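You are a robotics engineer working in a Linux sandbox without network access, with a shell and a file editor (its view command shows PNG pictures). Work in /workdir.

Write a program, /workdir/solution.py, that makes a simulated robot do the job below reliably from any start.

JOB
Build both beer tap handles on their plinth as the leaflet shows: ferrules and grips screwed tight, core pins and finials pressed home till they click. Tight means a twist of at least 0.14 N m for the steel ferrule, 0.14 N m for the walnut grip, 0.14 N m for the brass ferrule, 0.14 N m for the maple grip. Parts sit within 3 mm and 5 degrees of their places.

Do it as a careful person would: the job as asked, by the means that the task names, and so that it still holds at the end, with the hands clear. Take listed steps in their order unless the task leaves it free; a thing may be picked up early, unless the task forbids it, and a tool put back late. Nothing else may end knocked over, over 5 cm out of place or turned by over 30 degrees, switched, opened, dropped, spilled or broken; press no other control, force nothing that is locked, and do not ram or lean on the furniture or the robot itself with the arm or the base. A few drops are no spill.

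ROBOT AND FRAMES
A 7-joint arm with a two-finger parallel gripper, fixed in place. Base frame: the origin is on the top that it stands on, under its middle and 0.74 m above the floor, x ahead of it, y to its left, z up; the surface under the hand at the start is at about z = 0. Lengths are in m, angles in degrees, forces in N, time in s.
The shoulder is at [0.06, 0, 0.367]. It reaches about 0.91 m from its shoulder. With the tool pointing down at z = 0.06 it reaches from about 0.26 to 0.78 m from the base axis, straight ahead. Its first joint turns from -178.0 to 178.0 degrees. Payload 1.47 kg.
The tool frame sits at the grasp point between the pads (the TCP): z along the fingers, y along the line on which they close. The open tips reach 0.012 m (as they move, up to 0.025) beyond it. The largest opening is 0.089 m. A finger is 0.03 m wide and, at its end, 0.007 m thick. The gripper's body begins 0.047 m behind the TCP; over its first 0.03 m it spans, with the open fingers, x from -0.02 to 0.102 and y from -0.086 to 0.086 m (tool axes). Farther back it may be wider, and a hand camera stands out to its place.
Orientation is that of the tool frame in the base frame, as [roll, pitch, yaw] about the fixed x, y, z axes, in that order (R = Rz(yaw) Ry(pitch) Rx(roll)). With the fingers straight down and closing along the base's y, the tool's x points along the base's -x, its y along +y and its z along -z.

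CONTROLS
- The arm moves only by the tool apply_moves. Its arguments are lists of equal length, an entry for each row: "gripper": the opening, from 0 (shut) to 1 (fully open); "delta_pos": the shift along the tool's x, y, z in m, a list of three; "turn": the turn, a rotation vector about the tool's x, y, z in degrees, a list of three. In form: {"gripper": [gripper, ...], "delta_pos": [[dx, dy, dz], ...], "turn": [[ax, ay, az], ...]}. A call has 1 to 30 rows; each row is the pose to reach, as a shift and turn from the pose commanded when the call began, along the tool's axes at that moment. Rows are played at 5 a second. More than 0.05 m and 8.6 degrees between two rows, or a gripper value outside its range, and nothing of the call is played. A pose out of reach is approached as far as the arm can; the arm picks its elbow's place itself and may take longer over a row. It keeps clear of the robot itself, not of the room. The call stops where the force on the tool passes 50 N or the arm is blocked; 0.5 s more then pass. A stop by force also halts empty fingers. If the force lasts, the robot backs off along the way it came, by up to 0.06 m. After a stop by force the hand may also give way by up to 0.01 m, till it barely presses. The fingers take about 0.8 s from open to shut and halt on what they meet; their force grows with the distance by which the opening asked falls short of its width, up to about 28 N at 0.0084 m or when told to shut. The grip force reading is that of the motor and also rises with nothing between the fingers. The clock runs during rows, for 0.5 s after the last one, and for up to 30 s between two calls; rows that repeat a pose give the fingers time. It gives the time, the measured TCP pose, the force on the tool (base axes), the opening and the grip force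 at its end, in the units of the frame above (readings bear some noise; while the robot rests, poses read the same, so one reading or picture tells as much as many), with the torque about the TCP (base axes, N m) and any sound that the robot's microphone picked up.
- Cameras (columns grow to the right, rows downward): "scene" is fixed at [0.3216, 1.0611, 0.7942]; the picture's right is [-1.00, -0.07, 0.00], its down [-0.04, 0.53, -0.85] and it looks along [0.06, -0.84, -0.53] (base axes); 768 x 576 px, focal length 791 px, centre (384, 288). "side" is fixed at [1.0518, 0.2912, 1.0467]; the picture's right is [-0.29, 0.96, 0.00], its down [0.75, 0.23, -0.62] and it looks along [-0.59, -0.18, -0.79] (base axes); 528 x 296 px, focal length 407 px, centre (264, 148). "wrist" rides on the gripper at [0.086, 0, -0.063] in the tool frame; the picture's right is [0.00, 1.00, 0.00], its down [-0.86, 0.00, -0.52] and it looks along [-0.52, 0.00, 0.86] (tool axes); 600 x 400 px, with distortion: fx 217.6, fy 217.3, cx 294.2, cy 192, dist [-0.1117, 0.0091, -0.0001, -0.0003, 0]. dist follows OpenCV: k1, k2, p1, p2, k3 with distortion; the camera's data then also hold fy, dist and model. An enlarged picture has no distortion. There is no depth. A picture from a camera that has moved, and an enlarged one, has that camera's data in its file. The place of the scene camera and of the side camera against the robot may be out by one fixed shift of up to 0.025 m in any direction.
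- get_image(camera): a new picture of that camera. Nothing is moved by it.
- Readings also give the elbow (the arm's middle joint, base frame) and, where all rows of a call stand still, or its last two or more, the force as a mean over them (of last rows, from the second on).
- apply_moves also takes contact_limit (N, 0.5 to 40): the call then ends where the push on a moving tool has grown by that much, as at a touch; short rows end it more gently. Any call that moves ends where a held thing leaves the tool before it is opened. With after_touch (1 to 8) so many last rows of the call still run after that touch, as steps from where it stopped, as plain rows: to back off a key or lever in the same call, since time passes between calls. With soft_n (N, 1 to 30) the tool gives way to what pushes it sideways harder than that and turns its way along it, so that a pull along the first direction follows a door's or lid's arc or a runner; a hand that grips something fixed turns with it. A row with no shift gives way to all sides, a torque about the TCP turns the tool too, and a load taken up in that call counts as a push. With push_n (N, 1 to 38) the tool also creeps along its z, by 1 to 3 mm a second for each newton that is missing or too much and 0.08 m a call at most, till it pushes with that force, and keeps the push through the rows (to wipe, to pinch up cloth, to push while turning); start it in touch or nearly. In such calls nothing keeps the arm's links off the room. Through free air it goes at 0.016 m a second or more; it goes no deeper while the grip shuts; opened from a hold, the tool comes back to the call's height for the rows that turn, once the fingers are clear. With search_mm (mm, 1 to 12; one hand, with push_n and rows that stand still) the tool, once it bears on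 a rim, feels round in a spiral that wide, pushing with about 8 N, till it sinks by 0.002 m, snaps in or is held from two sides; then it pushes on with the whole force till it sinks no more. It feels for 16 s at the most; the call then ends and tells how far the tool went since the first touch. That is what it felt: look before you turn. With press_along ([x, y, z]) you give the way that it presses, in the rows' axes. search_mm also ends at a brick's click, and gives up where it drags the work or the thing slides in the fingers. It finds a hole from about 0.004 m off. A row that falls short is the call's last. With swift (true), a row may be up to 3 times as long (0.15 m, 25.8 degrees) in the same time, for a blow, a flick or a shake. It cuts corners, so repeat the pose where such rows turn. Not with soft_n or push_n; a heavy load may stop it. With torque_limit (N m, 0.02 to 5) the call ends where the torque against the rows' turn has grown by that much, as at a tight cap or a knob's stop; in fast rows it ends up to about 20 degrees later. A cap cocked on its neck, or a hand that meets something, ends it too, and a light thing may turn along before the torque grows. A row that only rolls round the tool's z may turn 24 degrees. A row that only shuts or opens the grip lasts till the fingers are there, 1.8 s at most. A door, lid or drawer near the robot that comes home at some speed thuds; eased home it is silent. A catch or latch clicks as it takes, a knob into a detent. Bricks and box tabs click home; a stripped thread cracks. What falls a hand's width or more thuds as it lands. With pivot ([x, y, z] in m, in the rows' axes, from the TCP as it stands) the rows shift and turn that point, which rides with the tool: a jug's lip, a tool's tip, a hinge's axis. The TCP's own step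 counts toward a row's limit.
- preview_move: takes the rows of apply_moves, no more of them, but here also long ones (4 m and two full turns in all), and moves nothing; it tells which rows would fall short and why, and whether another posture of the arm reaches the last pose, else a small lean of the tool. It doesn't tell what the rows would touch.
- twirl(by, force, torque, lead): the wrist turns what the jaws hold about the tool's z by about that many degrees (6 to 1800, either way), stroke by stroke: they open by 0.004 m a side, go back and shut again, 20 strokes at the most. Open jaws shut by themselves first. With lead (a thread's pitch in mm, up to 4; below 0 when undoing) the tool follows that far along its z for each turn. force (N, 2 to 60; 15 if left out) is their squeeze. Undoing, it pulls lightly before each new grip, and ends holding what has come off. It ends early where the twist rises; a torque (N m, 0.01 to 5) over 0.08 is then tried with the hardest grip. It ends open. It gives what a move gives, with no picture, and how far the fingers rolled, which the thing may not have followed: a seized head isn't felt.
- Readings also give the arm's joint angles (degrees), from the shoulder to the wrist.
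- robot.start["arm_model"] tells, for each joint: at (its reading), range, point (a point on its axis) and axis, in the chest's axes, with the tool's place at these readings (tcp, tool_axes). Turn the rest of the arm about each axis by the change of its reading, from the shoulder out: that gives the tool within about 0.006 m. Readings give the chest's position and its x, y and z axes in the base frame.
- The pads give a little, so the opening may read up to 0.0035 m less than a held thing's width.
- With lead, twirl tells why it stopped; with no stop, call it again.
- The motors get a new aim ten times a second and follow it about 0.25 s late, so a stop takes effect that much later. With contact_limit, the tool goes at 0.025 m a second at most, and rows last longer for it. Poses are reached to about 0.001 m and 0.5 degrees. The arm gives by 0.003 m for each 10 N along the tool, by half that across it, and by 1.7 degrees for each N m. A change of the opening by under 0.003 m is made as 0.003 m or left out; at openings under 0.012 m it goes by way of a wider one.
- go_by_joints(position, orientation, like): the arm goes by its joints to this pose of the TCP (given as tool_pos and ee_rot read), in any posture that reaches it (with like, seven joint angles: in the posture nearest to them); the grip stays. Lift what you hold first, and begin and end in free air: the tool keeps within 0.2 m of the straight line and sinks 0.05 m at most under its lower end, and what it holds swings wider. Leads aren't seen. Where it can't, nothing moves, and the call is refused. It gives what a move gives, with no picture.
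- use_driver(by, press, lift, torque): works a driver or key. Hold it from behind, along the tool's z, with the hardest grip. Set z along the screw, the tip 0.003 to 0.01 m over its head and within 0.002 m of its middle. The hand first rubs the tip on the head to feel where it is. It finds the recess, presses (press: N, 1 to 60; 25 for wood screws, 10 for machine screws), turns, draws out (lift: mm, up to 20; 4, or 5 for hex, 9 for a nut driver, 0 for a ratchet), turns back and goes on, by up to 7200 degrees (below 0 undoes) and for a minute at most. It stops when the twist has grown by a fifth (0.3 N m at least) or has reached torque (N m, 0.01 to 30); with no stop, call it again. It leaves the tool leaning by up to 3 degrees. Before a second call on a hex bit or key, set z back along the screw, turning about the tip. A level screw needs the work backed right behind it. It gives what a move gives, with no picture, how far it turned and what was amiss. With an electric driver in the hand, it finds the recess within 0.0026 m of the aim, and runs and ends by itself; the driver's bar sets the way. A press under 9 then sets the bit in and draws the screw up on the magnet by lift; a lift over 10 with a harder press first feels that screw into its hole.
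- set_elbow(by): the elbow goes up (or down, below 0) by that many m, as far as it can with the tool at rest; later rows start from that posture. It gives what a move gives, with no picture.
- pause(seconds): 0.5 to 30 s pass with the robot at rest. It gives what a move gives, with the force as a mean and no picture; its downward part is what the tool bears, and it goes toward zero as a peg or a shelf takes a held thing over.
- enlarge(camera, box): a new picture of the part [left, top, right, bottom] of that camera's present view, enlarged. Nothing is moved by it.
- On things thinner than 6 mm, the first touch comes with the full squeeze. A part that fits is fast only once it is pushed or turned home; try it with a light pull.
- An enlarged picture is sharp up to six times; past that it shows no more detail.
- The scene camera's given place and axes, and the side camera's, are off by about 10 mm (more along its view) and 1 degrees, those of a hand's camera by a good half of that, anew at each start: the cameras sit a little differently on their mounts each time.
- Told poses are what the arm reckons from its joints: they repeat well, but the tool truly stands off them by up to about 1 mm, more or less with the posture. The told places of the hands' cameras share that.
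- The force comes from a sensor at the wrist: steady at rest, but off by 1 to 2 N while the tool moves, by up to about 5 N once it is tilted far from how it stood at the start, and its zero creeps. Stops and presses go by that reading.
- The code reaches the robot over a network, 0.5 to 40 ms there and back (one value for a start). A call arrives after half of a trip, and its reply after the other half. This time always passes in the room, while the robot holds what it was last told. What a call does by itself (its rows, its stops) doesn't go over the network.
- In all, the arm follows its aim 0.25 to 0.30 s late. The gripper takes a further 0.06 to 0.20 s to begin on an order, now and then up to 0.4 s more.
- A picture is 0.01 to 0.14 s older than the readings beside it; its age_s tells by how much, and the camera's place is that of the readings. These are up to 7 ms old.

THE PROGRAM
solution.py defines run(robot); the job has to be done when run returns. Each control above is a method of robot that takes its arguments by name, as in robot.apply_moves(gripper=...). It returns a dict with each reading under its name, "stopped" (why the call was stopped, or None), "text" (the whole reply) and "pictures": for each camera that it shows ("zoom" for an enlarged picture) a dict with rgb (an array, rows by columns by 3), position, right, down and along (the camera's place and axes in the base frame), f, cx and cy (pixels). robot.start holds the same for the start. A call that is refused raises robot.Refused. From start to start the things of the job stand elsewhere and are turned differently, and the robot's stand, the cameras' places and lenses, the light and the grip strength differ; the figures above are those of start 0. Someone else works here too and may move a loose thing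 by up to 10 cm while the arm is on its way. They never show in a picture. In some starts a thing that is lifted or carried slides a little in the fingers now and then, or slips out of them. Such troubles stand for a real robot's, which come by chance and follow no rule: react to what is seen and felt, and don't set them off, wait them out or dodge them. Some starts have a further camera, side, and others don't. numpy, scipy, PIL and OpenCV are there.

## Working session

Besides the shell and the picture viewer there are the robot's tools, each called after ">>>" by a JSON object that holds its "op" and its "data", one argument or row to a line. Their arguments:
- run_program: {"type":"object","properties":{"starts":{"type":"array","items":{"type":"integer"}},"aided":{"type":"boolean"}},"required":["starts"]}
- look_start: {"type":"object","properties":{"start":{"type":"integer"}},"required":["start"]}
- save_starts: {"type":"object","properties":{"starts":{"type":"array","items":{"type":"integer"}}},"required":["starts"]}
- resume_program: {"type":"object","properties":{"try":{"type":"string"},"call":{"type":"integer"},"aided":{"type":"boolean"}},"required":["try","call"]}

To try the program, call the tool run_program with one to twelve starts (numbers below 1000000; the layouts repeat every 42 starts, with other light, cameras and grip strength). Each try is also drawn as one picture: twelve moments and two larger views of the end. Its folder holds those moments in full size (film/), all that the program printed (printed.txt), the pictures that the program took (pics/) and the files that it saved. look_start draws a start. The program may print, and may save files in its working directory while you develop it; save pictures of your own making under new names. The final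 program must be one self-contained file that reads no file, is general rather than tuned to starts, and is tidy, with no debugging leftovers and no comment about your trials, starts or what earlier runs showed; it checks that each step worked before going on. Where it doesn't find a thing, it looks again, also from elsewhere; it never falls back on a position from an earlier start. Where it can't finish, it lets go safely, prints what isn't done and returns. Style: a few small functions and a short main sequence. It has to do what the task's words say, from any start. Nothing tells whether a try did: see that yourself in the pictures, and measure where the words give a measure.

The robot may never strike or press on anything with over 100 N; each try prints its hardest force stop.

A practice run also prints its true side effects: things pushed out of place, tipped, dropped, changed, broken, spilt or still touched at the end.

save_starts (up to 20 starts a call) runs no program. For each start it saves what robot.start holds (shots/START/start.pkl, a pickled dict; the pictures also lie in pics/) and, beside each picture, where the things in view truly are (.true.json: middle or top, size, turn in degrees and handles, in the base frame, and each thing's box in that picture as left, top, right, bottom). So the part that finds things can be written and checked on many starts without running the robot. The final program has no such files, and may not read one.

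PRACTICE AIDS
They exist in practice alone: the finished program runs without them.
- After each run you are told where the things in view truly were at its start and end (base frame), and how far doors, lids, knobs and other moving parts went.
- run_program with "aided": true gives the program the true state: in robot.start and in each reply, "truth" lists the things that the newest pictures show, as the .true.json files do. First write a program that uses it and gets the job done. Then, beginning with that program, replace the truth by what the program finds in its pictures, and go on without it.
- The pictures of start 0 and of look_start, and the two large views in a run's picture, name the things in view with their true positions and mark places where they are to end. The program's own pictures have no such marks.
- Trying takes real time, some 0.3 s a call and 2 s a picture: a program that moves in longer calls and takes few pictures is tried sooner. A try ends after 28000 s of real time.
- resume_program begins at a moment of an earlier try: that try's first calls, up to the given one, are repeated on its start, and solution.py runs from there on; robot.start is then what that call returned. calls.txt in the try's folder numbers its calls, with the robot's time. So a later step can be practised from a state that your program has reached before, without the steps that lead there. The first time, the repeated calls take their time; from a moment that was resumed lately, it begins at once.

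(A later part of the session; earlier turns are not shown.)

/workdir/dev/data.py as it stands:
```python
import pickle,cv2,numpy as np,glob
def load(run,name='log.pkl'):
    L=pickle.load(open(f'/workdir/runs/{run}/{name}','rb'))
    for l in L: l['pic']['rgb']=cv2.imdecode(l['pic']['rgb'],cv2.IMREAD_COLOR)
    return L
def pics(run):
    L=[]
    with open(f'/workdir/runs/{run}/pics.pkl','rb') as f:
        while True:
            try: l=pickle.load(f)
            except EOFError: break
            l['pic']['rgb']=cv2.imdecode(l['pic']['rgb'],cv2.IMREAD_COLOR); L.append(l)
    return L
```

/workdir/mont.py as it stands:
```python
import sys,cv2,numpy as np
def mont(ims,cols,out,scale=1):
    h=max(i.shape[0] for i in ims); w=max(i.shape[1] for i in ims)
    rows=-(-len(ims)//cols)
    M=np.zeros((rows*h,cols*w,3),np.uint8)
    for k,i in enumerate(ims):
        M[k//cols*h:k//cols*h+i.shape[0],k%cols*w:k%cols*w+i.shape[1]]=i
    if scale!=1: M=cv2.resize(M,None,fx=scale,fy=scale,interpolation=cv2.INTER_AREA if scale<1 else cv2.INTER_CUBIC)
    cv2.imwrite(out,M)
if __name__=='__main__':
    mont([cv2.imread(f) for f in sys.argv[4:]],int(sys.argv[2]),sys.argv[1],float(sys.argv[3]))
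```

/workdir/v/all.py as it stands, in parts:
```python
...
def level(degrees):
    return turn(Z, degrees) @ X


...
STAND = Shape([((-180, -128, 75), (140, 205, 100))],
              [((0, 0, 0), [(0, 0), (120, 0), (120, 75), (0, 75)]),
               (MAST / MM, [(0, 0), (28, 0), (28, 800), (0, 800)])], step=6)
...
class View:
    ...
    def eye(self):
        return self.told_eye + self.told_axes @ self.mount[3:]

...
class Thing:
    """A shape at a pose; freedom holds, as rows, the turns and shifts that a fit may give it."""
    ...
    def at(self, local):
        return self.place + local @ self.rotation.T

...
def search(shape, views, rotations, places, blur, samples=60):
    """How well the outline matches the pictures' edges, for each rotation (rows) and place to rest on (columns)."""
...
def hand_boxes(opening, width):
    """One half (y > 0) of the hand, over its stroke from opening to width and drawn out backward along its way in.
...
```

```bash
cd /workdir && cat > v/d4.py <<'E'
import sys,re; sys.path.insert(0,'dev')
from lib import *
O=pickle.load(open('runs/040_start21/probe.pkl','rb'))
st=Thing('stand',STAND,np.zeros(3),np.eye(3)); P=st.at(STAND.surface)
E={'front':(np.array([.14,0.,0]),0),'corner':(np.array([.14,.205,0]),55),'right':(np.array([.05,-.128,0]),-90),'front2':(np.array([.14,-.1,0]),-20)}
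for name,w,roll,lean,p,R,t,q,i in O:
    if p is None: print(name,w,roll,lean,'free'); continue
    e,way=E[name]; s=float(re.search(r'short by ([\d.]+)',t).group(1))
    if i<3: print(name,w,roll,lean,'row',i,t[t.index('('):][:80]); continue
    p=p+s*level(way); B=hand_boxes(w,w); loc=(P-p)@R; loc[:,1]=abs(loc[:,1])
    o=np.maximum(np.maximum(B[:,None,:3]-loc,loc-B[:,None,3:6]),0); g=norm(o,axis=2); k=g.min(1).argmin()
    print(name,w,roll,lean,'lim',round((p-e)@level(way)*1000),'gaps',np.round(g.min(1)*1000).astype(int),'near',np.round(loc[g[k].argmin()]*1000).astype(int),'' if 'body' in t else t[t.index('('):][:60], np.round(q[[3,4,5]]))
E
python3 v/d4.py; grep "no posture\|no swing" runs/040_start21/printed.txt | tr '\n' ';'
```

```text
front 0 0 20 lim 27 gaps [25 25 24 21 43 21 32 74] near [-40  45 -32]  [165.  -0.  19.]
front 0 0 35 lim 2 gaps [ 1  2 11  7 29 20 33 75] near [-16   0  15]  [152.  -0.  39.]
front 0 45 20 lim 22 gaps [20 15  6  0 21 18 31 73] near [-17  38 -42]  [165.   1.  19.]
front 0 45 35 lim 9 gaps [ 6  7  4  0 21 24 37 79] near [-16  37 -37]  [152.   1.  39.]
front 0 45 50 lim 0 gaps [ 0  0  0  0 24 39 52 94] near [-15  19 -20]  [139.  -1.  59.]
front 0 45 62 lim 20 gaps [  6   1  17  35  53  75  88 130] near [-14  15  12]  [129.  -0.  74.]
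front 0 -45 20 lim 22 gaps [20 15  5  0 20 18 31 73] near [ -4  50 -42]  [165.  -1.  19.]
front 0 -45 35 lim 10 gaps [ 7  7  2  0 22 25 38 80] near [ -3  50 -36]  [152.  -1.  39.]
front 0 -45 50 lim 0 gaps [ 0  0  0  0 24 39 52 94] near [-11  23 -20]  [139.  -1.  59.]
front 0 -45 62 lim 20 gaps [  5   0  16  35  53  75  88 130] near [-15  14  12]  [129.  -0.  74.]
front 0 90 20 lim 33 gaps [38 33 19  0 24 19 44 74] near [ -9  50 -41]  [165.  -0.  18.]
front 0 90 35 lim 17 gaps [18 18 14  0 22 25 49 80] near [ -9  46 -36]  [152.  -0.  38.]
front 0 90 50 lim 3 gaps [ 1  4 13  0 22 29 54 84] near [ -9  47 -36]  [137.  -0.  56.]
front 0 90 62 lim -4 gaps [ 0  0  5  1 25 41 62 96] near [ 0  1 17]  [127.  -0.  71.]
front 0 -90 20 lim 32 gaps [37 32 18  0 23 18 43 74] near [  9  49 -41]  [165.  -0.  18.]
front 0 -90 35 lim 18 gaps [19 19 14  0 23 25 50 81] near [  9  47 -36]  [152.  -0.  38.]
front 0 -90 50 lim 3 gaps [ 1  4 13  0 22 29 54 84] near [  9  47 -36]  [137.  -0.  56.]
front 0 -90 62 lim -3 gaps [ 0  0  6  2 26 42 63 97] near [ 0  2 18]  [127.  -0.  71.]
front 0 135 20 lim 26 gaps [24 19  8  0  0 19 32 74] near [  7  53 -40]  [165.   1.  19.]
front 0 135 35 lim 10 gaps [ 7  7  2  0  0 25 38 80] near [  3  50 -36]  [152.   1.  39.]
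front 0 135 50 lim -2 gaps [ 0  0  2  0  1 29 42 84] near [ 0  0 23]  [138.   1.  57.]
front 0 135 62 lim 1 gaps [  0   2   6   8  17  45  58 100] near [ 4  4 21]  [127.   1.  71.]
front 0 -135 20 lim 27 gaps [25 20 10  0  0 20 33 75] near [ 12  49 -40]  [165.   1.  19.]
front 0 -135 35 lim 11 gaps [ 8  8  5  0  0 25 38 80] near [ 17  38 -36]  [152.   1.  39.]
front 0 -135 50 lim 0 gaps [ 1  1  5  0  2 30 43 85] near [ 14  52 -39]  [138.   1.  57.]
front 0 -135 62 lim 1 gaps [  0   2   8   8  17  45  58 100] near [ 4  4 21]  [127.   1.  71.]
front 0 160 20 lim 68 gaps [62 60 54 45  6 46 57 92] near [ 87  16 -41]  [165.   0.  19.]
front 0 160 35 lim 39 gaps [32 37 32 28 14 44 57 97] near [ 67  22 -33]  [152.   0.  39.]
front 0 160 50 lim 10 gaps [ 1 10 15 13 10 39 52 93] near [16  6 25]  [138.   0.  57.]
front 0 160 62 lim 2 gaps [ 0  4 17 16 15 44 57 98] near [ 9  3 20]  [127.   0.  71.]
front 0.042 0 20 lim 27 gaps [26 26 25 21 43 21 32 74] near [-41  57 -33]  [165.  -0.  19.]
front 0.042 0 35 lim 3 gaps [ 4  6 12  8 30 20 33 75] near [-12  25  27]  [152.  -0.  39.]
front 0.042 45 20 lim 32 gaps [14  8  0  0 31 25 38 80] near [-13  48 -26]  [165.   1.  20.]
front 0.042 45 35 lim 16 gaps [ 2  0  0  0 28 35 48 90] near [-13  34 -20]  [152.   1.  41.]
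front 0.042 45 50 lim 15 gaps [  2   0   0  10  39  50  63 105] near [-13  34  -9]  [139.  -1.  59.]
front 0.042 45 62 lim 34 gaps [  1   7  25  48  67  88 101 143] near [-10  28  24]  [129.  -0.  74.]
front 0.042 -45 20 lim 33 gaps [14 10  0  0 31 26 39 81] near [-15  48 -26]  [165.  -1.  20.]
front 0.042 -45 35 lim 16 gaps [ 2  1  0  0 27 35 48 90] near [  0  47 -20]  [152.  -1.  41.]
front 0.042 -45 50 lim 16 gaps [  2   1   0  11  40  51  64 106] near [-14  44 -13]  [139.  -1.  59.]
front 0.042 -45 62 lim 34 gaps [  1   8  25  48  67  88 101 143] near [-13  25  24]  [129.  -0.  74.]
front 0.042 90 20 lim 46 gaps [29 22  8  0 37 31 59 86] near [ -9  63 -38]  [165.  -0.  20.]
front 0.042 90 35 lim 33 gaps [17 13  1  3 38 44 68 99] near [ -9  48 -11]  [152.  -0.  40.]
front 0.042 90 50 lim 18 gaps [  5   4   0  10  37  50  71 105] near [ -9  45 -14]  [139.  -0.  58.]
front 0.042 90 62 lim 26 gaps [ 12   6  14  31  55  71  92 127] near [-9 41  8]  [128.  -0.  72.]
front 0.042 -90 20 lim 47 gaps [30 23  9  1 38 32 60 86] near [  9  64 -37]  [165.  -0.  20.]
front 0.042 -90 35 lim 33 gaps [17 13  1  3 38 44 68 99] near [  9  48 -11]  [152.  -0.  40.]
front 0.042 -90 50 lim 17 gaps [  4   3   0   9  36  49  70 104] near [  9  44 -15]  [139.  -0.  58.]
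front 0.042 -90 62 lim 24 gaps [ 10   5  12  29  53  69  90 125] near [-15  40   6]  [128.  -0.  72.]
front 0.042 135 20 lim 32 gaps [13  9  0  0  0 25 38 80] near [ 16  46 -26]  [165.   1.  20.]
front 0.042 135 35 lim 16 gaps [ 2  1  0  0  7 35 48 90] near [  0  47 -20]  [152.   1.  41.]
front 0.042 135 50 lim 12 gaps [  2   1   0   7  19  47  60 102] near [ 13  43 -18]  [139.   1.  59.]
front 0.042 135 62 lim 11 gaps [  0   2   2  17  29  57  70 112] near [ 9 27 22]  [128.   1.  72.]
front 0.042 -135 20 lim 31 gaps [13  7  0  0  0 25 38 80] near [ 11  49 -26]  [165.   1.  20.]
front 0.042 -135 35 lim 15 gaps [ 2  0  0  0  6 34 47 89] near [ 13  33 -20]  [152.   1.  41.]
front 0.042 -135 50 lim 13 gaps [  2   0   0   7  19  47  60 102] near [ 14  34 -12]  [139.   1.  59.]
front 0.042 -135 62 lim 11 gaps [  0   0   2  17  29  57  70 112] near [ 9 27 22]  [128.   1.  72.]
front 0.042 160 20 lim 67 gaps [54 51 46 41  7 46 57 93] near [ 82  27 -40]  [165.   0.  19.]
front 0.042 160 35 lim 40 gaps [ 29  29  24  28  17  47  60 101] near [ 66  21 -30]  [152.   0.  40.]
front 0.042 160 50 lim 8 gaps [ 2  7  5 10 12 40 53 95] near [16 19 19]  [138.   0.  58.]
front 0.042 160 62 lim 4 gaps [  1   4   7  17  20  48  61 103] near [ 8 29 21]  [127.   0.  71.]
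corner 0 0 20 lim 9 gaps [ 9  9  8  4 25 13 26 68] near [-24   0 -38]  [138.   4.  34.]
corner 0 0 35 lim -2 gaps [ 8  8  7  3 25 18 31 73] near [-23   0 -37]  [124.   5.  55.]
corner 0 45 20 lim 26 gaps [25 19 12  5 31 19 33 74] near [-25  53 -36]  [138.   5.  34.]
corner 0 45 35 lim 11 gaps [19 13  7  5 29 25 39 80] near [-25  52 -35]  [124.   5.  55.]
corner 0 45 50 lim 2 gaps [11  5  0  9 32 40 54 95] near [-14  28 -13]  [108.   5.  76.]
corner 0 45 62 lim 23 gaps [  8   2  21  39  59  78  91 133] near [-15  15  15]  [96.  5. 93.]
corner 0 -45 20 lim 10 gaps [10  4  1  0 19 14 27 69] near [-17  17 -38]  [138.   5.  34.]
corner 0 -45 35 lim -4 gaps [ 8  1  0  0 18 17 30 72] near [-15  15 -38]  [124.   5.  55.]
corner 0 -45 50 lim -2 gaps [ 9  2  0  6 29 37 51 92] near [-16  25 -14]  [108.   5.  76.]
corner 0 -45 62 lim 25 gaps [  9   4  23  41  61  80  93 135] near [-16  16  16]  [96.  5. 93.]
corner 0 90 20 lim 40 gaps [47 40 26  1 31 22 51 77] near [  0  56 -38]  [138.   4.  34.]
corner 0 90 35 lim 25 gaps [41 34 20  2 30 30 57 85] near [  0  57 -37]  [123.   5.  54.]
corner 0 90 50 lim 11 gaps [39 32 18  3 30 36 62 91] near [  0  58 -34]  [107.   5.  74.]
corner 0 90 62 lim -3 gaps [27 20  6  2 26 42 63 97] near [  0  56 -33]  [94.  5. 91.]
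corner 0 -90 20 lim 40 gaps [47 40 26  1 31 22 51 77] near [  0  56 -38]  [138.   4.  34.]
corner 0 -90 35 lim 26 gaps [42 35 21  2 31 31 58 86] near [  0  57 -37]  [123.   5.  54.]
corner 0 -90 50 lim 10 gaps [39 32 18  2 29 35 61 90] near [  0  57 -35]  [107.   5.  74.]
corner 0 -90 62 lim -3 gaps [27 20  6  2 26 42 63 97] near [  0  56 -33]  [94.  5. 91.]
corner 0 135 20 lim 20 gaps [19 13  8  4  0 17 31 72] near [ 75  21 -49]  [138.   5.  34.]
corner 0 135 35 lim 6 gaps [15  9  5  2  1 23 36 78] near [ 42  28 -49]  [124.   5.  55.]
corner 0 135 50 lim -10 gaps [13  7  3  0  1 23 37 78] near [ 20  20 -36]  [107.   5.  75.]
corner 0 135 62 lim -20 gaps [13  7  2  0  3 26 40 81] near [ 19  19 -37]  [94.  5. 91.]
corner 0 -135 20 lim 36 gaps [34 28 20 13 12 23 39 78] near [ 39  39 -45]  [138.   5.  34.]
corner 0 -135 35 lim 21 gaps [27 21 14 12 13 31 47 86] near [ 31  58 -29]  [124.   5.  55.]
corner 0 -135 50 lim 3 gaps [21 16  8 10 12 33 48 88] near [ 24  30 -24]  [107.   5.  75.]
corner 0 -135 62 lim -9 gaps [18 12  5  8 13 36 51 91] near [ 18  32 -21]  [94.  5. 91.]
corner 0 160 20 lim 17 gaps [14 14 13  9  0 16 29 71] near [ 74  14 -49]  [138.   4.  34.]
corner 0 160 35 lim 2 gaps [10 10  9  5  0 21 34 76] near [ 47   7 -50]  [124.   5.  55.]
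corner 0 160 50 lim -11 gaps [10 10  9  5  0 23 35 77] near [ 50   8 -47]  [107.   5.  75.]
corner 0 160 62 lim -21 gaps [14 14 13  9  0 25 36 78] near [ 43  16 -48]  [93.  5. 90.]
corner 0.042 0 20 lim 8 gaps [18 18 17  3 24 12 25 67] near [-23   0 -39]  [138.   4.  34.]
corner 0.042 0 35 lim -4 gaps [17 17 16  2 24 16 29 71] near [-22   0 -38]  [124.   5.  55.]
corner 0.042 45 20 lim 28 gaps [13 12  8  6 33 24 38 79] near [-25  66 -36]  [139.   5.  35.]
corner 0.042 45 35 lim 25 gaps [14 12  9 15 41 40 55 95] near [-23  50  -7]  [124.   5.  56.]
corner 0.042 45 50 lim 25 gaps [ 13  10  17  28  52  58  73 113] near [-25  38   4]  [108.   5.  76.]
corner 0.042 45 62 lim 41 gaps [  9  18  37  56  76  94 107 149] near [-21  21  30]  [96.  5. 93.]
corner 0.042 -45 20 lim 9 gaps [ 2  2  1  0 18 18 31 73] near [-19  29 -38]  [139.   5.  35.]
corner 0.042 -45 35 lim 3 gaps [ 2  2  1  1 23 27 40 82] near [-17  26 -22]  [124.   5.  56.]
corner 0.042 -45 50 lim -1 gaps [ 1  1  0  6 30 38 51 93] near [-16  26 -13]  [108.   5.  76.]
corner 0.042 -45 62 lim 22 gaps [  0   5  20  38  58  77  90 132] near [-13  23  22]  [96.  5. 93.]
corner 0.042 90 20 lim 52 gaps [35 28 14  5 43 35 64 89] near [  0  68 -34]  [139.   4.  34.]
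corner 0.042 90 35 lim 30 gaps [18 11  0  2 35 42 65 97] near [  0  46 -13]  [124.   5.  56.]
corner 0.042 90 50 lim 26 gaps [ 16   9   4  16  45  57  79 112] near [ 0 50 -8]  [108.   5.  76.]
corner 0.042 90 62 lim 34 gaps [ 17  10  22  38  63  79 100 134] near [ 0 45 15]  [94.  5. 91.]
corner 0.042 -90 20 lim 54 gaps [36 29 15  7 45 37 66 90] near [  0  70 -33]  [139.   4.  34.]
corner 0.042 -90 35 lim 30 gaps [18 11  0  2 35 42 65 97] near [  0  46 -13]  [124.   5.  56.]
corner 0.042 -90 50 lim 26 gaps [ 16   9   4  16  45  57  79 112] near [ 0 50 -8]  [108.   5.  76.]
corner 0.042 -90 62 lim 31 gaps [ 16   9  19  35  60  76  97 131] near [ 0 44 12]  [94.  5. 91.]
corner 0.042 135 20 lim 21 gaps [ 8  8  7  5  0 22 35 77] near [ 52  25 -49]  [139.   5.  35.]
corner 0.042 135 35 lim 7 gaps [ 4  4  3  4  2 30 43 85] near [ 28  28 -45]  [124.   5.  56.]
corner 0.042 135 50 lim 0 gaps [ 3  3  2  7 10 37 51 92] near [ 18  27 -14]  [108.   5.  76.]
corner 0.042 135 62 lim -6 gaps [ 3  1  2 11 16 42 56 97] near [16 35 -4]  [94.  5. 91.]
corner 0.042 -135 20 lim 36 gaps [19 18 14 13 12 27 42 82] near [ 37  37 -40]  [139.   5.  35.]
corner 0.042 -135 35 lim 24 gaps [13 11  8 14 16 39 54 94] near [22 50 -7]  [124.   5.  56.]
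corner 0.042 -135 50 lim 22 gaps [ 12  10  14  26  30  54  69 109] near [24 38  1]  [108.   5.  76.]
corner 0.042 -135 62 lim 20 gaps [ 12   9  18  34  40  65  80 120] near [23 37  8]  [94.  5. 91.]
corner 0.042 160 20 lim 16 gaps [17 17 16  8  0 18 31 73] near [ 73  15 -48]  [139.   4.  34.]
corner 0.042 160 35 lim 2 gaps [13 13 12  5  0 24 37 79] near [ 45   6 -47]  [124.   5.  56.]
corner 0.042 160 50 lim -12 gaps [10 10 10  1  0 25 38 80] near [ 39  14 -50]  [108.   5.  75.]
corner 0.042 160 62 lim -22 gaps [11 11 10  3  0 25 38 80] near [ 44  16 -50]  [94.  5. 91.]
right 0 0 20 lim 2 gaps [ 0  0  1  0 18 11 24 66] near [-15   1  22]  [156.  -2.  24.]
right 0 0 35 lim -4 gaps [ 0  0  2  2 23 17 30 72] near [-3  1 22]  [142.  -2.  45.]
right 0 45 20 lim 27 gaps [19 20  9  0 25 20 33 75] near [-17  44 -40]  [156.  -1.  24.]
right 0 45 35 lim 13 gaps [ 5  9  5  0 24 27 40 82] near [-18  45 -42]  [142.  -1.  45.]
right 0 45 50 lim 4 gaps [ 0  2  0  2 28 42 55 97] near [-14   1  16]  [129.  -1.  65.]
right 0 45 62 lim 25 gaps [  7   4  21  40  58  80  93 135] near [-15  17  16]  [119.  -1.  81.]
right 0 -45 20 lim 27 gaps [24 20 10  0 25 20 33 75] near [-10  51 -40]  [156.  -1.  24.]
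right 0 -45 35 lim 14 gaps [10 10  6  0 26 27 40 82] near [-12  53 -41]  [142.  -1.  45.]
right 0 -45 50 lim 2 gaps [ 0  0  0  0 26 40 53 95] near [ 8  7 23]  [129.  -1.  65.]
right 0 -45 62 lim 25 gaps [  7   4  21  40  58  80  93 135] near [-17  15  16]  [119.  -1.  81.]
right 0 90 20 lim 37 gaps [34 32 23  0 28 21 48 76] near [-17  54 -39]  [156.  -2.  24.]
right 0 90 35 lim 23 gaps [17 17 18  1 28 29 55 84] near [-17  56 -40]  [142.  -2.  44.]
right 0 90 50 lim 6 gaps [ 0  2 10  1 25 32 57 87] near [-11   7  21]  [128.  -1.  63.]
right 0 90 62 lim 3 gaps [  0   0   9   8  32  47  69 103] near [-11   2  19]  [116.  -1.  78.]
right 0 -90 20 lim 38 gaps [35 33 24  0 29 21 49 76] near [ 17  55 -39]  [156.  -2.  24.]
right 0 -90 35 lim 21 gaps [15 16 17  0 26 27 53 83] near [ 17  54 -41]  [142.  -2.  44.]
right 0 -90 50 lim 8 gaps [ 1  4 12  2 27 33 59 88] near [11  8 23]  [128.  -1.  63.]
right 0 -90 62 lim 3 gaps [  0   0   9   8  32  47  69 103] near [11  2 19]  [116.  -1.  78.]
right 0 135 20 lim 31 gaps [28 24 13  0  0 21 34 76] near [ 13  53 -38]  [156.  -1.  24.]
right 0 135 35 lim 15 gaps [10 11  6  0  0 28 41 83] near [ 13  53 -40]  [142.  -1.  45.]
right 0 135 50 lim 0 gaps [ 0  0  4  0  2 30 43 85] near [-9  6 21]  [128.  -1.  63.]
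right 0 135 62 lim -1 gaps [ 0  0  6  7 15 43 56 98] near [-14   1  20]  [116.  -1.  78.]
right 0 -135 20 lim 31 gaps [23 24 13  0  0 21 34 76] near [ 20  47 -38]  [156.  -1.  24.]
right 0 -135 35 lim 14 gaps [ 6 10  5  0  0 27 40 82] near [ 19  46 -41]  [142.  -1.  45.]
right 0 -135 50 lim 5 gaps [ 0  3  6  2  6 34 47 89] near [15  0 17]  [128.  -1.  63.]
right 0 -135 62 lim 6 gaps [  0   4   9  14  21  49  63 104] near [11  4 21]  [116.  -1.  78.]
right 0 160 20 lim 24 gaps [17 17 13  3  0 19 32 74] near [ 39  19 -48]  [156.  -2.  24.]
right 0 160 35 lim 8 gaps [ 4  3  7  0  0 24 37 79] near [ 20  50 -37]  [142.  -2.  45.]
right 0 160 50 lim 3 gaps [ 0  2  9  7  5 33 46 88] near [12  3 19]  [128.  -1.  63.]
right 0 160 62 lim 2 gaps [ 0  2 12 16 15 44 57 98] near [ 9  2 19]  [116.  -1.  77.]
right 0.042 0 20 lim 3 gaps [ 0  0  2  0 19 11 24 66] near [-8 22 19]  [156.  -2.  24.]
right 0.042 0 35 lim 2 gaps [ 0  0  5  7 29 20 33 75] near [-2 22 20]  [142.  -2.  45.]
right 0.042 45 20 lim 37 gaps [18 13  3  0 35 27 40 82] near [-16  60 -40]  [156.  -1.  25.]
right 0.042 45 35 lim 22 gaps [ 8  3  0  0 33 38 51 93] near [-14  40 -16]  [143.  -1.  46.]
right 0.042 45 50 lim 21 gaps [  7   2   3  15  45  55  68 110] near [-17  36  -4]  [129.  -1.  65.]
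right 0.042 45 62 lim 37 gaps [  3  11  28  50  70  90 103 145] near [-15  25  27]  [119.  -1.  81.]
right 0.042 -45 20 lim 37 gaps [16 13  2  0 35 27 40 82] near [-18  58 -40]  [156.  -1.  25.]
right 0.042 -45 35 lim 21 gaps [ 0  3  0  0 32 38 51 93] near [ -6  47 -17]  [143.  -1.  46.]
right 0.042 -45 50 lim 22 gaps [  1   4   5  16  46  56  69 111] near [-14  29  22]  [129.  -1.  65.]
right 0.042 -45 62 lim 36 gaps [  2   9  27  49  69  89 102 144] near [-12  27  26]  [119.  -1.  81.]
right 0.042 90 20 lim 52 gaps [30 28 14  5 43 35 64 89] near [-17  68 -36]  [156.  -2.  25.]
right 0.042 90 35 lim 27 gaps [ 7  8  0  0 32 40 62 95] near [ -5  43 -14]  [143.  -2.  46.]
right 0.042 90 50 lim 24 gaps [  5   8   3  15  43  55  77 110] near [  7  49 -10]  [129.  -1.  64.]
right 0.042 90 62 lim 30 gaps [ 11   8  18  34  59  75  96 130] near [-5 43 11]  [117.  -1.  79.]
right 0.042 -90 20 lim 51 gaps [29 27 13  4 42 35 63 89] near [ 17  67 -36]  [156.  -2.  25.]
right 0.042 -90 35 lim 28 gaps [ 8  8  0  1 33 41 63 96] near [  5  44 -14]  [143.  -2.  46.]
right 0.042 -90 50 lim 23 gaps [  5   7   2  14  42  54  76 109] near [ -7  48 -10]  [129.  -1.  64.]
right 0.042 -90 62 lim 30 gaps [ 11   8  18  34  59  75  96 130] near [ 5 43 11]  [117.  -1.  79.]
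right 0.042 135 20 lim 36 gaps [15 12  1  0  0 27 40 82] near [ 17  58 -40]  [156.  -1.  25.]
right 0.042 135 35 lim 20 gaps [ 0  3  0  0  9 37 50 92] near [13 28 19]  [143.  -1.  46.]
right 0.042 135 50 lim 18 gaps [  1   2   2  11  23  51  64 106] near [14 29 18]  [129.  -1.  65.]
right 0.042 135 62 lim 16 gaps [  0   3   7  21  33  61  75 116] near [10 25 21]  [117.  -1.  78.]
right 0.042 -135 20 lim 37 gaps [18 13  3  0  0 27 40 82] near [ 16  60 -40]  [156.  -1.  25.]
right 0.042 -135 35 lim 21 gaps [ 7  2  0  0 10 38 51 93] near [ 13  40 -17]  [143.  -1.  46.]
right 0.042 -135 50 lim 18 gaps [  7   2   1  11  23  51  64 106] near [ 17  44 -13]  [129.  -1.  65.]
right 0.042 -135 62 lim 19 gaps [  6   4  10  24  36  64  77 119] near [18 37  1]  [117.  -1.  78.]
right 0.042 160 20 lim 23 gaps [ 5  7  4  0  0 20 33 75] near [ 19  62 -39]  [156.  -2.  25.]
right 0.042 160 35 lim 14 gaps [ 0  0  2  3  3 31 44 86] near [ 8 27 21]  [143.  -2.  45.]
right 0.042 160 50 lim 14 gaps [  0   4   7  15  17  45  58 100] near [11 28 17]  [128.  -1.  64.]
right 0.042 160 62 lim 13 gaps [  0   3  11  25  28  56  69 111] near [ 8 27 19]  [116.  -1.  78.]
front2 0 0 20 lim 9 gaps [ 6  4  0  0 15 10 23 65] near [-15  26 -42]  [158. -14.  23.]
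front2 0 0 35 lim -4 gaps [ 5  2  0  0 14 11 24 66] near [-14  26 -43]  [145. -11.  43.]
front2 0 45 20 lim 16 gaps [12  9  2  0 21 12 25 67] near [-20  30 -43]  [158. -12.  23.]
front2 0 45 35 lim 0 gaps [ 7  4  0  0 18 14 27 69] near [-14  24 -34]  [145. -10.  43.]
front2 0 45 50 lim -1 gaps [ 6  4  0  3 28 31 44 86] near [-13  23 -19]  [132.  -8.  63.]
front2 0 45 62 lim 24 gaps [  6   3  22  39  60  71  83 125] near [-18  12  14]  [122.  -8.  79.]
front2 0 -45 20 lim 30 gaps [28 22 10  0 20 17 35 72] near [ -8  45 -42]  [158. -12.  23.]
front2 0 -45 35 lim 16 gaps [23 17  5  0 19 23 43 78] near [ -6  43 -39]  [145. -10.  43.]
front2 0 -45 50 lim 4 gaps [12  7  0  0 20 35 52 90] near [ -6  27 -21]  [132.  -8.  63.]
front2 0 -45 62 lim 18 gaps [  5   2  10  25  42  65  80 120] near [-10  16   9]  [122.  -8.  79.]
front2 0 90 20 lim 35 gaps [35 28 15  0 25 16 37 71] near [-15  47 -42]  [158. -14.  22.]
front2 0 90 35 lim 20 gaps [31 25 11  0 24 21 43 76] near [-15  44 -38]  [145. -11.  43.]
front2 0 90 50 lim 6 gaps [32 25 11  0 23 23 48 79] near [-15  46 -38]  [130.  -9.  61.]
front2 0 90 62 lim -9 gaps [16 14  0  0 19 28 47 83] near [-15  36 -35]  [120.  -8.  76.]
front2 0 -90 20 lim 36 gaps [36 29 16  0 17 17 38 72] near [ 15  48 -41]  [158. -14.  22.]
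front2 0 -90 35 lim 21 gaps [32 26 12  0 16 22 44 77] near [ 15  45 -37]  [145. -11.  43.]
front2 0 -90 50 lim 6 gaps [32 25 11  0 15 23 48 79] near [ 15  46 -38]  [130.  -9.  61.]
front2 0 -90 62 lim -9 gaps [16 14  0  0 11 28 47 83] near [ 15  36 -35]  [120.  -8.  76.]
front2 0 135 20 lim 33 gaps [31 24 12  0  0 18 37 73] near [ 10  47 -41]  [158. -12.  23.]
front2 0 135 35 lim 16 gaps [23 17  5  0  4 23 43 78] near [  6  43 -39]  [145. -10.  43.]
front2 0 135 50 lim 4 gaps [22 16  4  0 11 26 48 81] near [  7  45 -38]  [131.  -8.  61.]
front2 0 135 62 lim -6 gaps [18 14  3  0 15 30 52 85] near [  7  45 -37]  [119.  -8.  76.]
front2 0 -135 20 lim 24 gaps [19 16  9  0  0 16 28 70] near [ 76  21 -48]  [158. -12.  23.]
front2 0 -135 35 lim 8 gaps [14 10  3  0  0 19 31 73] near [ 20  46 -41]  [145. -10.  43.]
front2 0 -135 50 lim -9 gaps [11  8  0  0  0 18 29 71] near [ 15  41 -36]  [131.  -8.  61.]
front2 0 -135 62 lim -21 gaps [ 8  7  0  0  0 20 30 72] near [ 15  25 -36]  [119.  -8.  76.]
front2 0 160 20 lim 30 gaps [25 20 11  3  0 18 32 73] near [ 62  19 -49]  [158. -14.  23.]
front2 0 160 35 lim 14 gaps [18 14  6  0  0 22 38 77] near [ 45  21 -48]  [145. -11.  43.]
front2 0 160 50 lim -3 gaps [14 11  4  0  0 21 37 76] near [ 15  33 -38]  [131.  -9.  62.]
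front2 0 160 62 lim -14 gaps [ 9 14  7  0  0 21 38 76] near [ 19  35 -42]  [119.  -8.  75.]
front2 0.042 0 20 lim 8 gaps [ 0  0  0  0 15  9 22 64] near [-14  26 -42]  [158. -14.  23.]
front2 0.042 0 35 lim -2 gaps [ 1  1  0  0 16 12 25 67] near [-16  26 -43]  [145. -11.  43.]
front2 0.042 45 20 lim 16 gaps [ 2  0  0  0 21 17 30 72] near [-12  38 -29]  [158. -12.  24.]
front2 0.042 45 35 lim 10 gaps [ 1  0  0  0 27 26 39 81] near [-12  35 -20]  [145. -10.  44.]
front2 0.042 45 50 lim 13 gaps [ 4  2  2 15 41 43 54 96] near [-14  37  -6]  [132.  -8.  63.]
front2 0.042 45 62 lim 30 gaps [  0   7  27  45  65  76  89 131] near [-13  24  23]  [122.  -8.  79.]
front2 0.042 -45 20 lim 35 gaps [12  6  0  0 25 23 42 78] near [ -8  45 -28]  [158. -12.  24.]
front2 0.042 -45 35 lim 23 gaps [ 7  0  0  0 26 33 53 88] near [ -3  41 -21]  [145. -10.  44.]
front2 0.042 -45 50 lim 25 gaps [  8   1   0  11  40  51  71 106] near [-10  47 -14]  [132.  -8.  63.]
front2 0.042 -45 62 lim 37 gaps [  1   5  19  42  60  82  98 137] near [-7 29 22]  [122.  -8.  79.]
front2 0.042 90 20 lim 49 gaps [25 19  5  0 38 28 53 83] near [-15  60 -39]  [158. -14.  24.]
front2 0.042 90 35 lim 26 gaps [ 9  3  0  0 30 34 53 89] near [-15  38 -18]  [145. -10.  44.]
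front2 0.042 90 50 lim 21 gaps [  9   2   0   7  37  45  65 100] near [-15  43 -16]  [131.  -9.  63.]
front2 0.042 90 62 lim 29 gaps [ 12   5  11  26  55  65  86 120] near [-15  40   5]  [120.  -8.  77.]
front2 0.042 -90 20 lim 49 gaps [25 19  5  0 30 28 53 83] near [ 15  60 -39]  [158. -14.  24.]
front2 0.042 -90 35 lim 26 gaps [ 9  3  0  0 21 34 53 89] near [ 15  38 -18]  [145. -10.  44.]
front2 0.042 -90 50 lim 23 gaps [ 10   3   0   9  32  46  67 102] near [ 15  45 -15]  [131.  -9.  63.]
front2 0.042 -90 62 lim 29 gaps [ 12   5  11  26  48  65  86 120] near [15 40  5]  [120.  -8.  77.]
front2 0.042 135 20 lim 36 gaps [13  7  0  0  2 24 42 79] near [  8  46 -28]  [158. -12.  24.]
front2 0.042 135 35 lim 22 gaps [ 6  0  0  0 14 33 52 88] near [ 13  35 -19]  [145. -10.  44.]
front2 0.042 135 50 lim 21 gaps [  8   1   0   6  29  46  67 101] near [  5  42 -13]  [132.  -8.  63.]
front2 0.042 135 62 lim 17 gaps [  7   1   0  14  38  54  75 109] near [ 10  48 -13]  [120.  -8.  76.]
front2 0.042 -135 20 lim 25 gaps [ 9  7  2  0  0 20 33 75] near [ 16  58 -40]  [158. -12.  24.]
front2 0.042 -135 35 lim 12 gaps [ 3  1  0  0  0 27 40 82] near [ 12  38 -18]  [145. -10.  44.]
front2 0.042 -135 50 lim 12 gaps [ 5  3  2 14 11 41 52 94] near [ 18  44 -13]  [132.  -8.  63.]
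front2 0.042 -135 62 lim 10 gaps [  6   3   8  24  20  50  61 103] near [15 38 -2]  [120.  -8.  76.]
front2 0.042 160 20 lim 29 gaps [10  7  6  3  0 19 34 74] near [ 60  19 -48]  [158. -14.  23.]
front2 0.042 160 35 lim 15 gaps [ 6  1  0  1  2 26 41 81] near [ 16  34 -29]  [145. -10.  44.]
front2 0.042 160 50 lim 10 gaps [ 8  4  3  7 11 34 50 89] near [ 19  35 -25]  [131.  -9.  62.]
front2 0.042 160 62 lim -4 gaps [ 7  3  2  3 10 32 49 87] near [ 18  35 -31]  [120.  -8.  76.]
```

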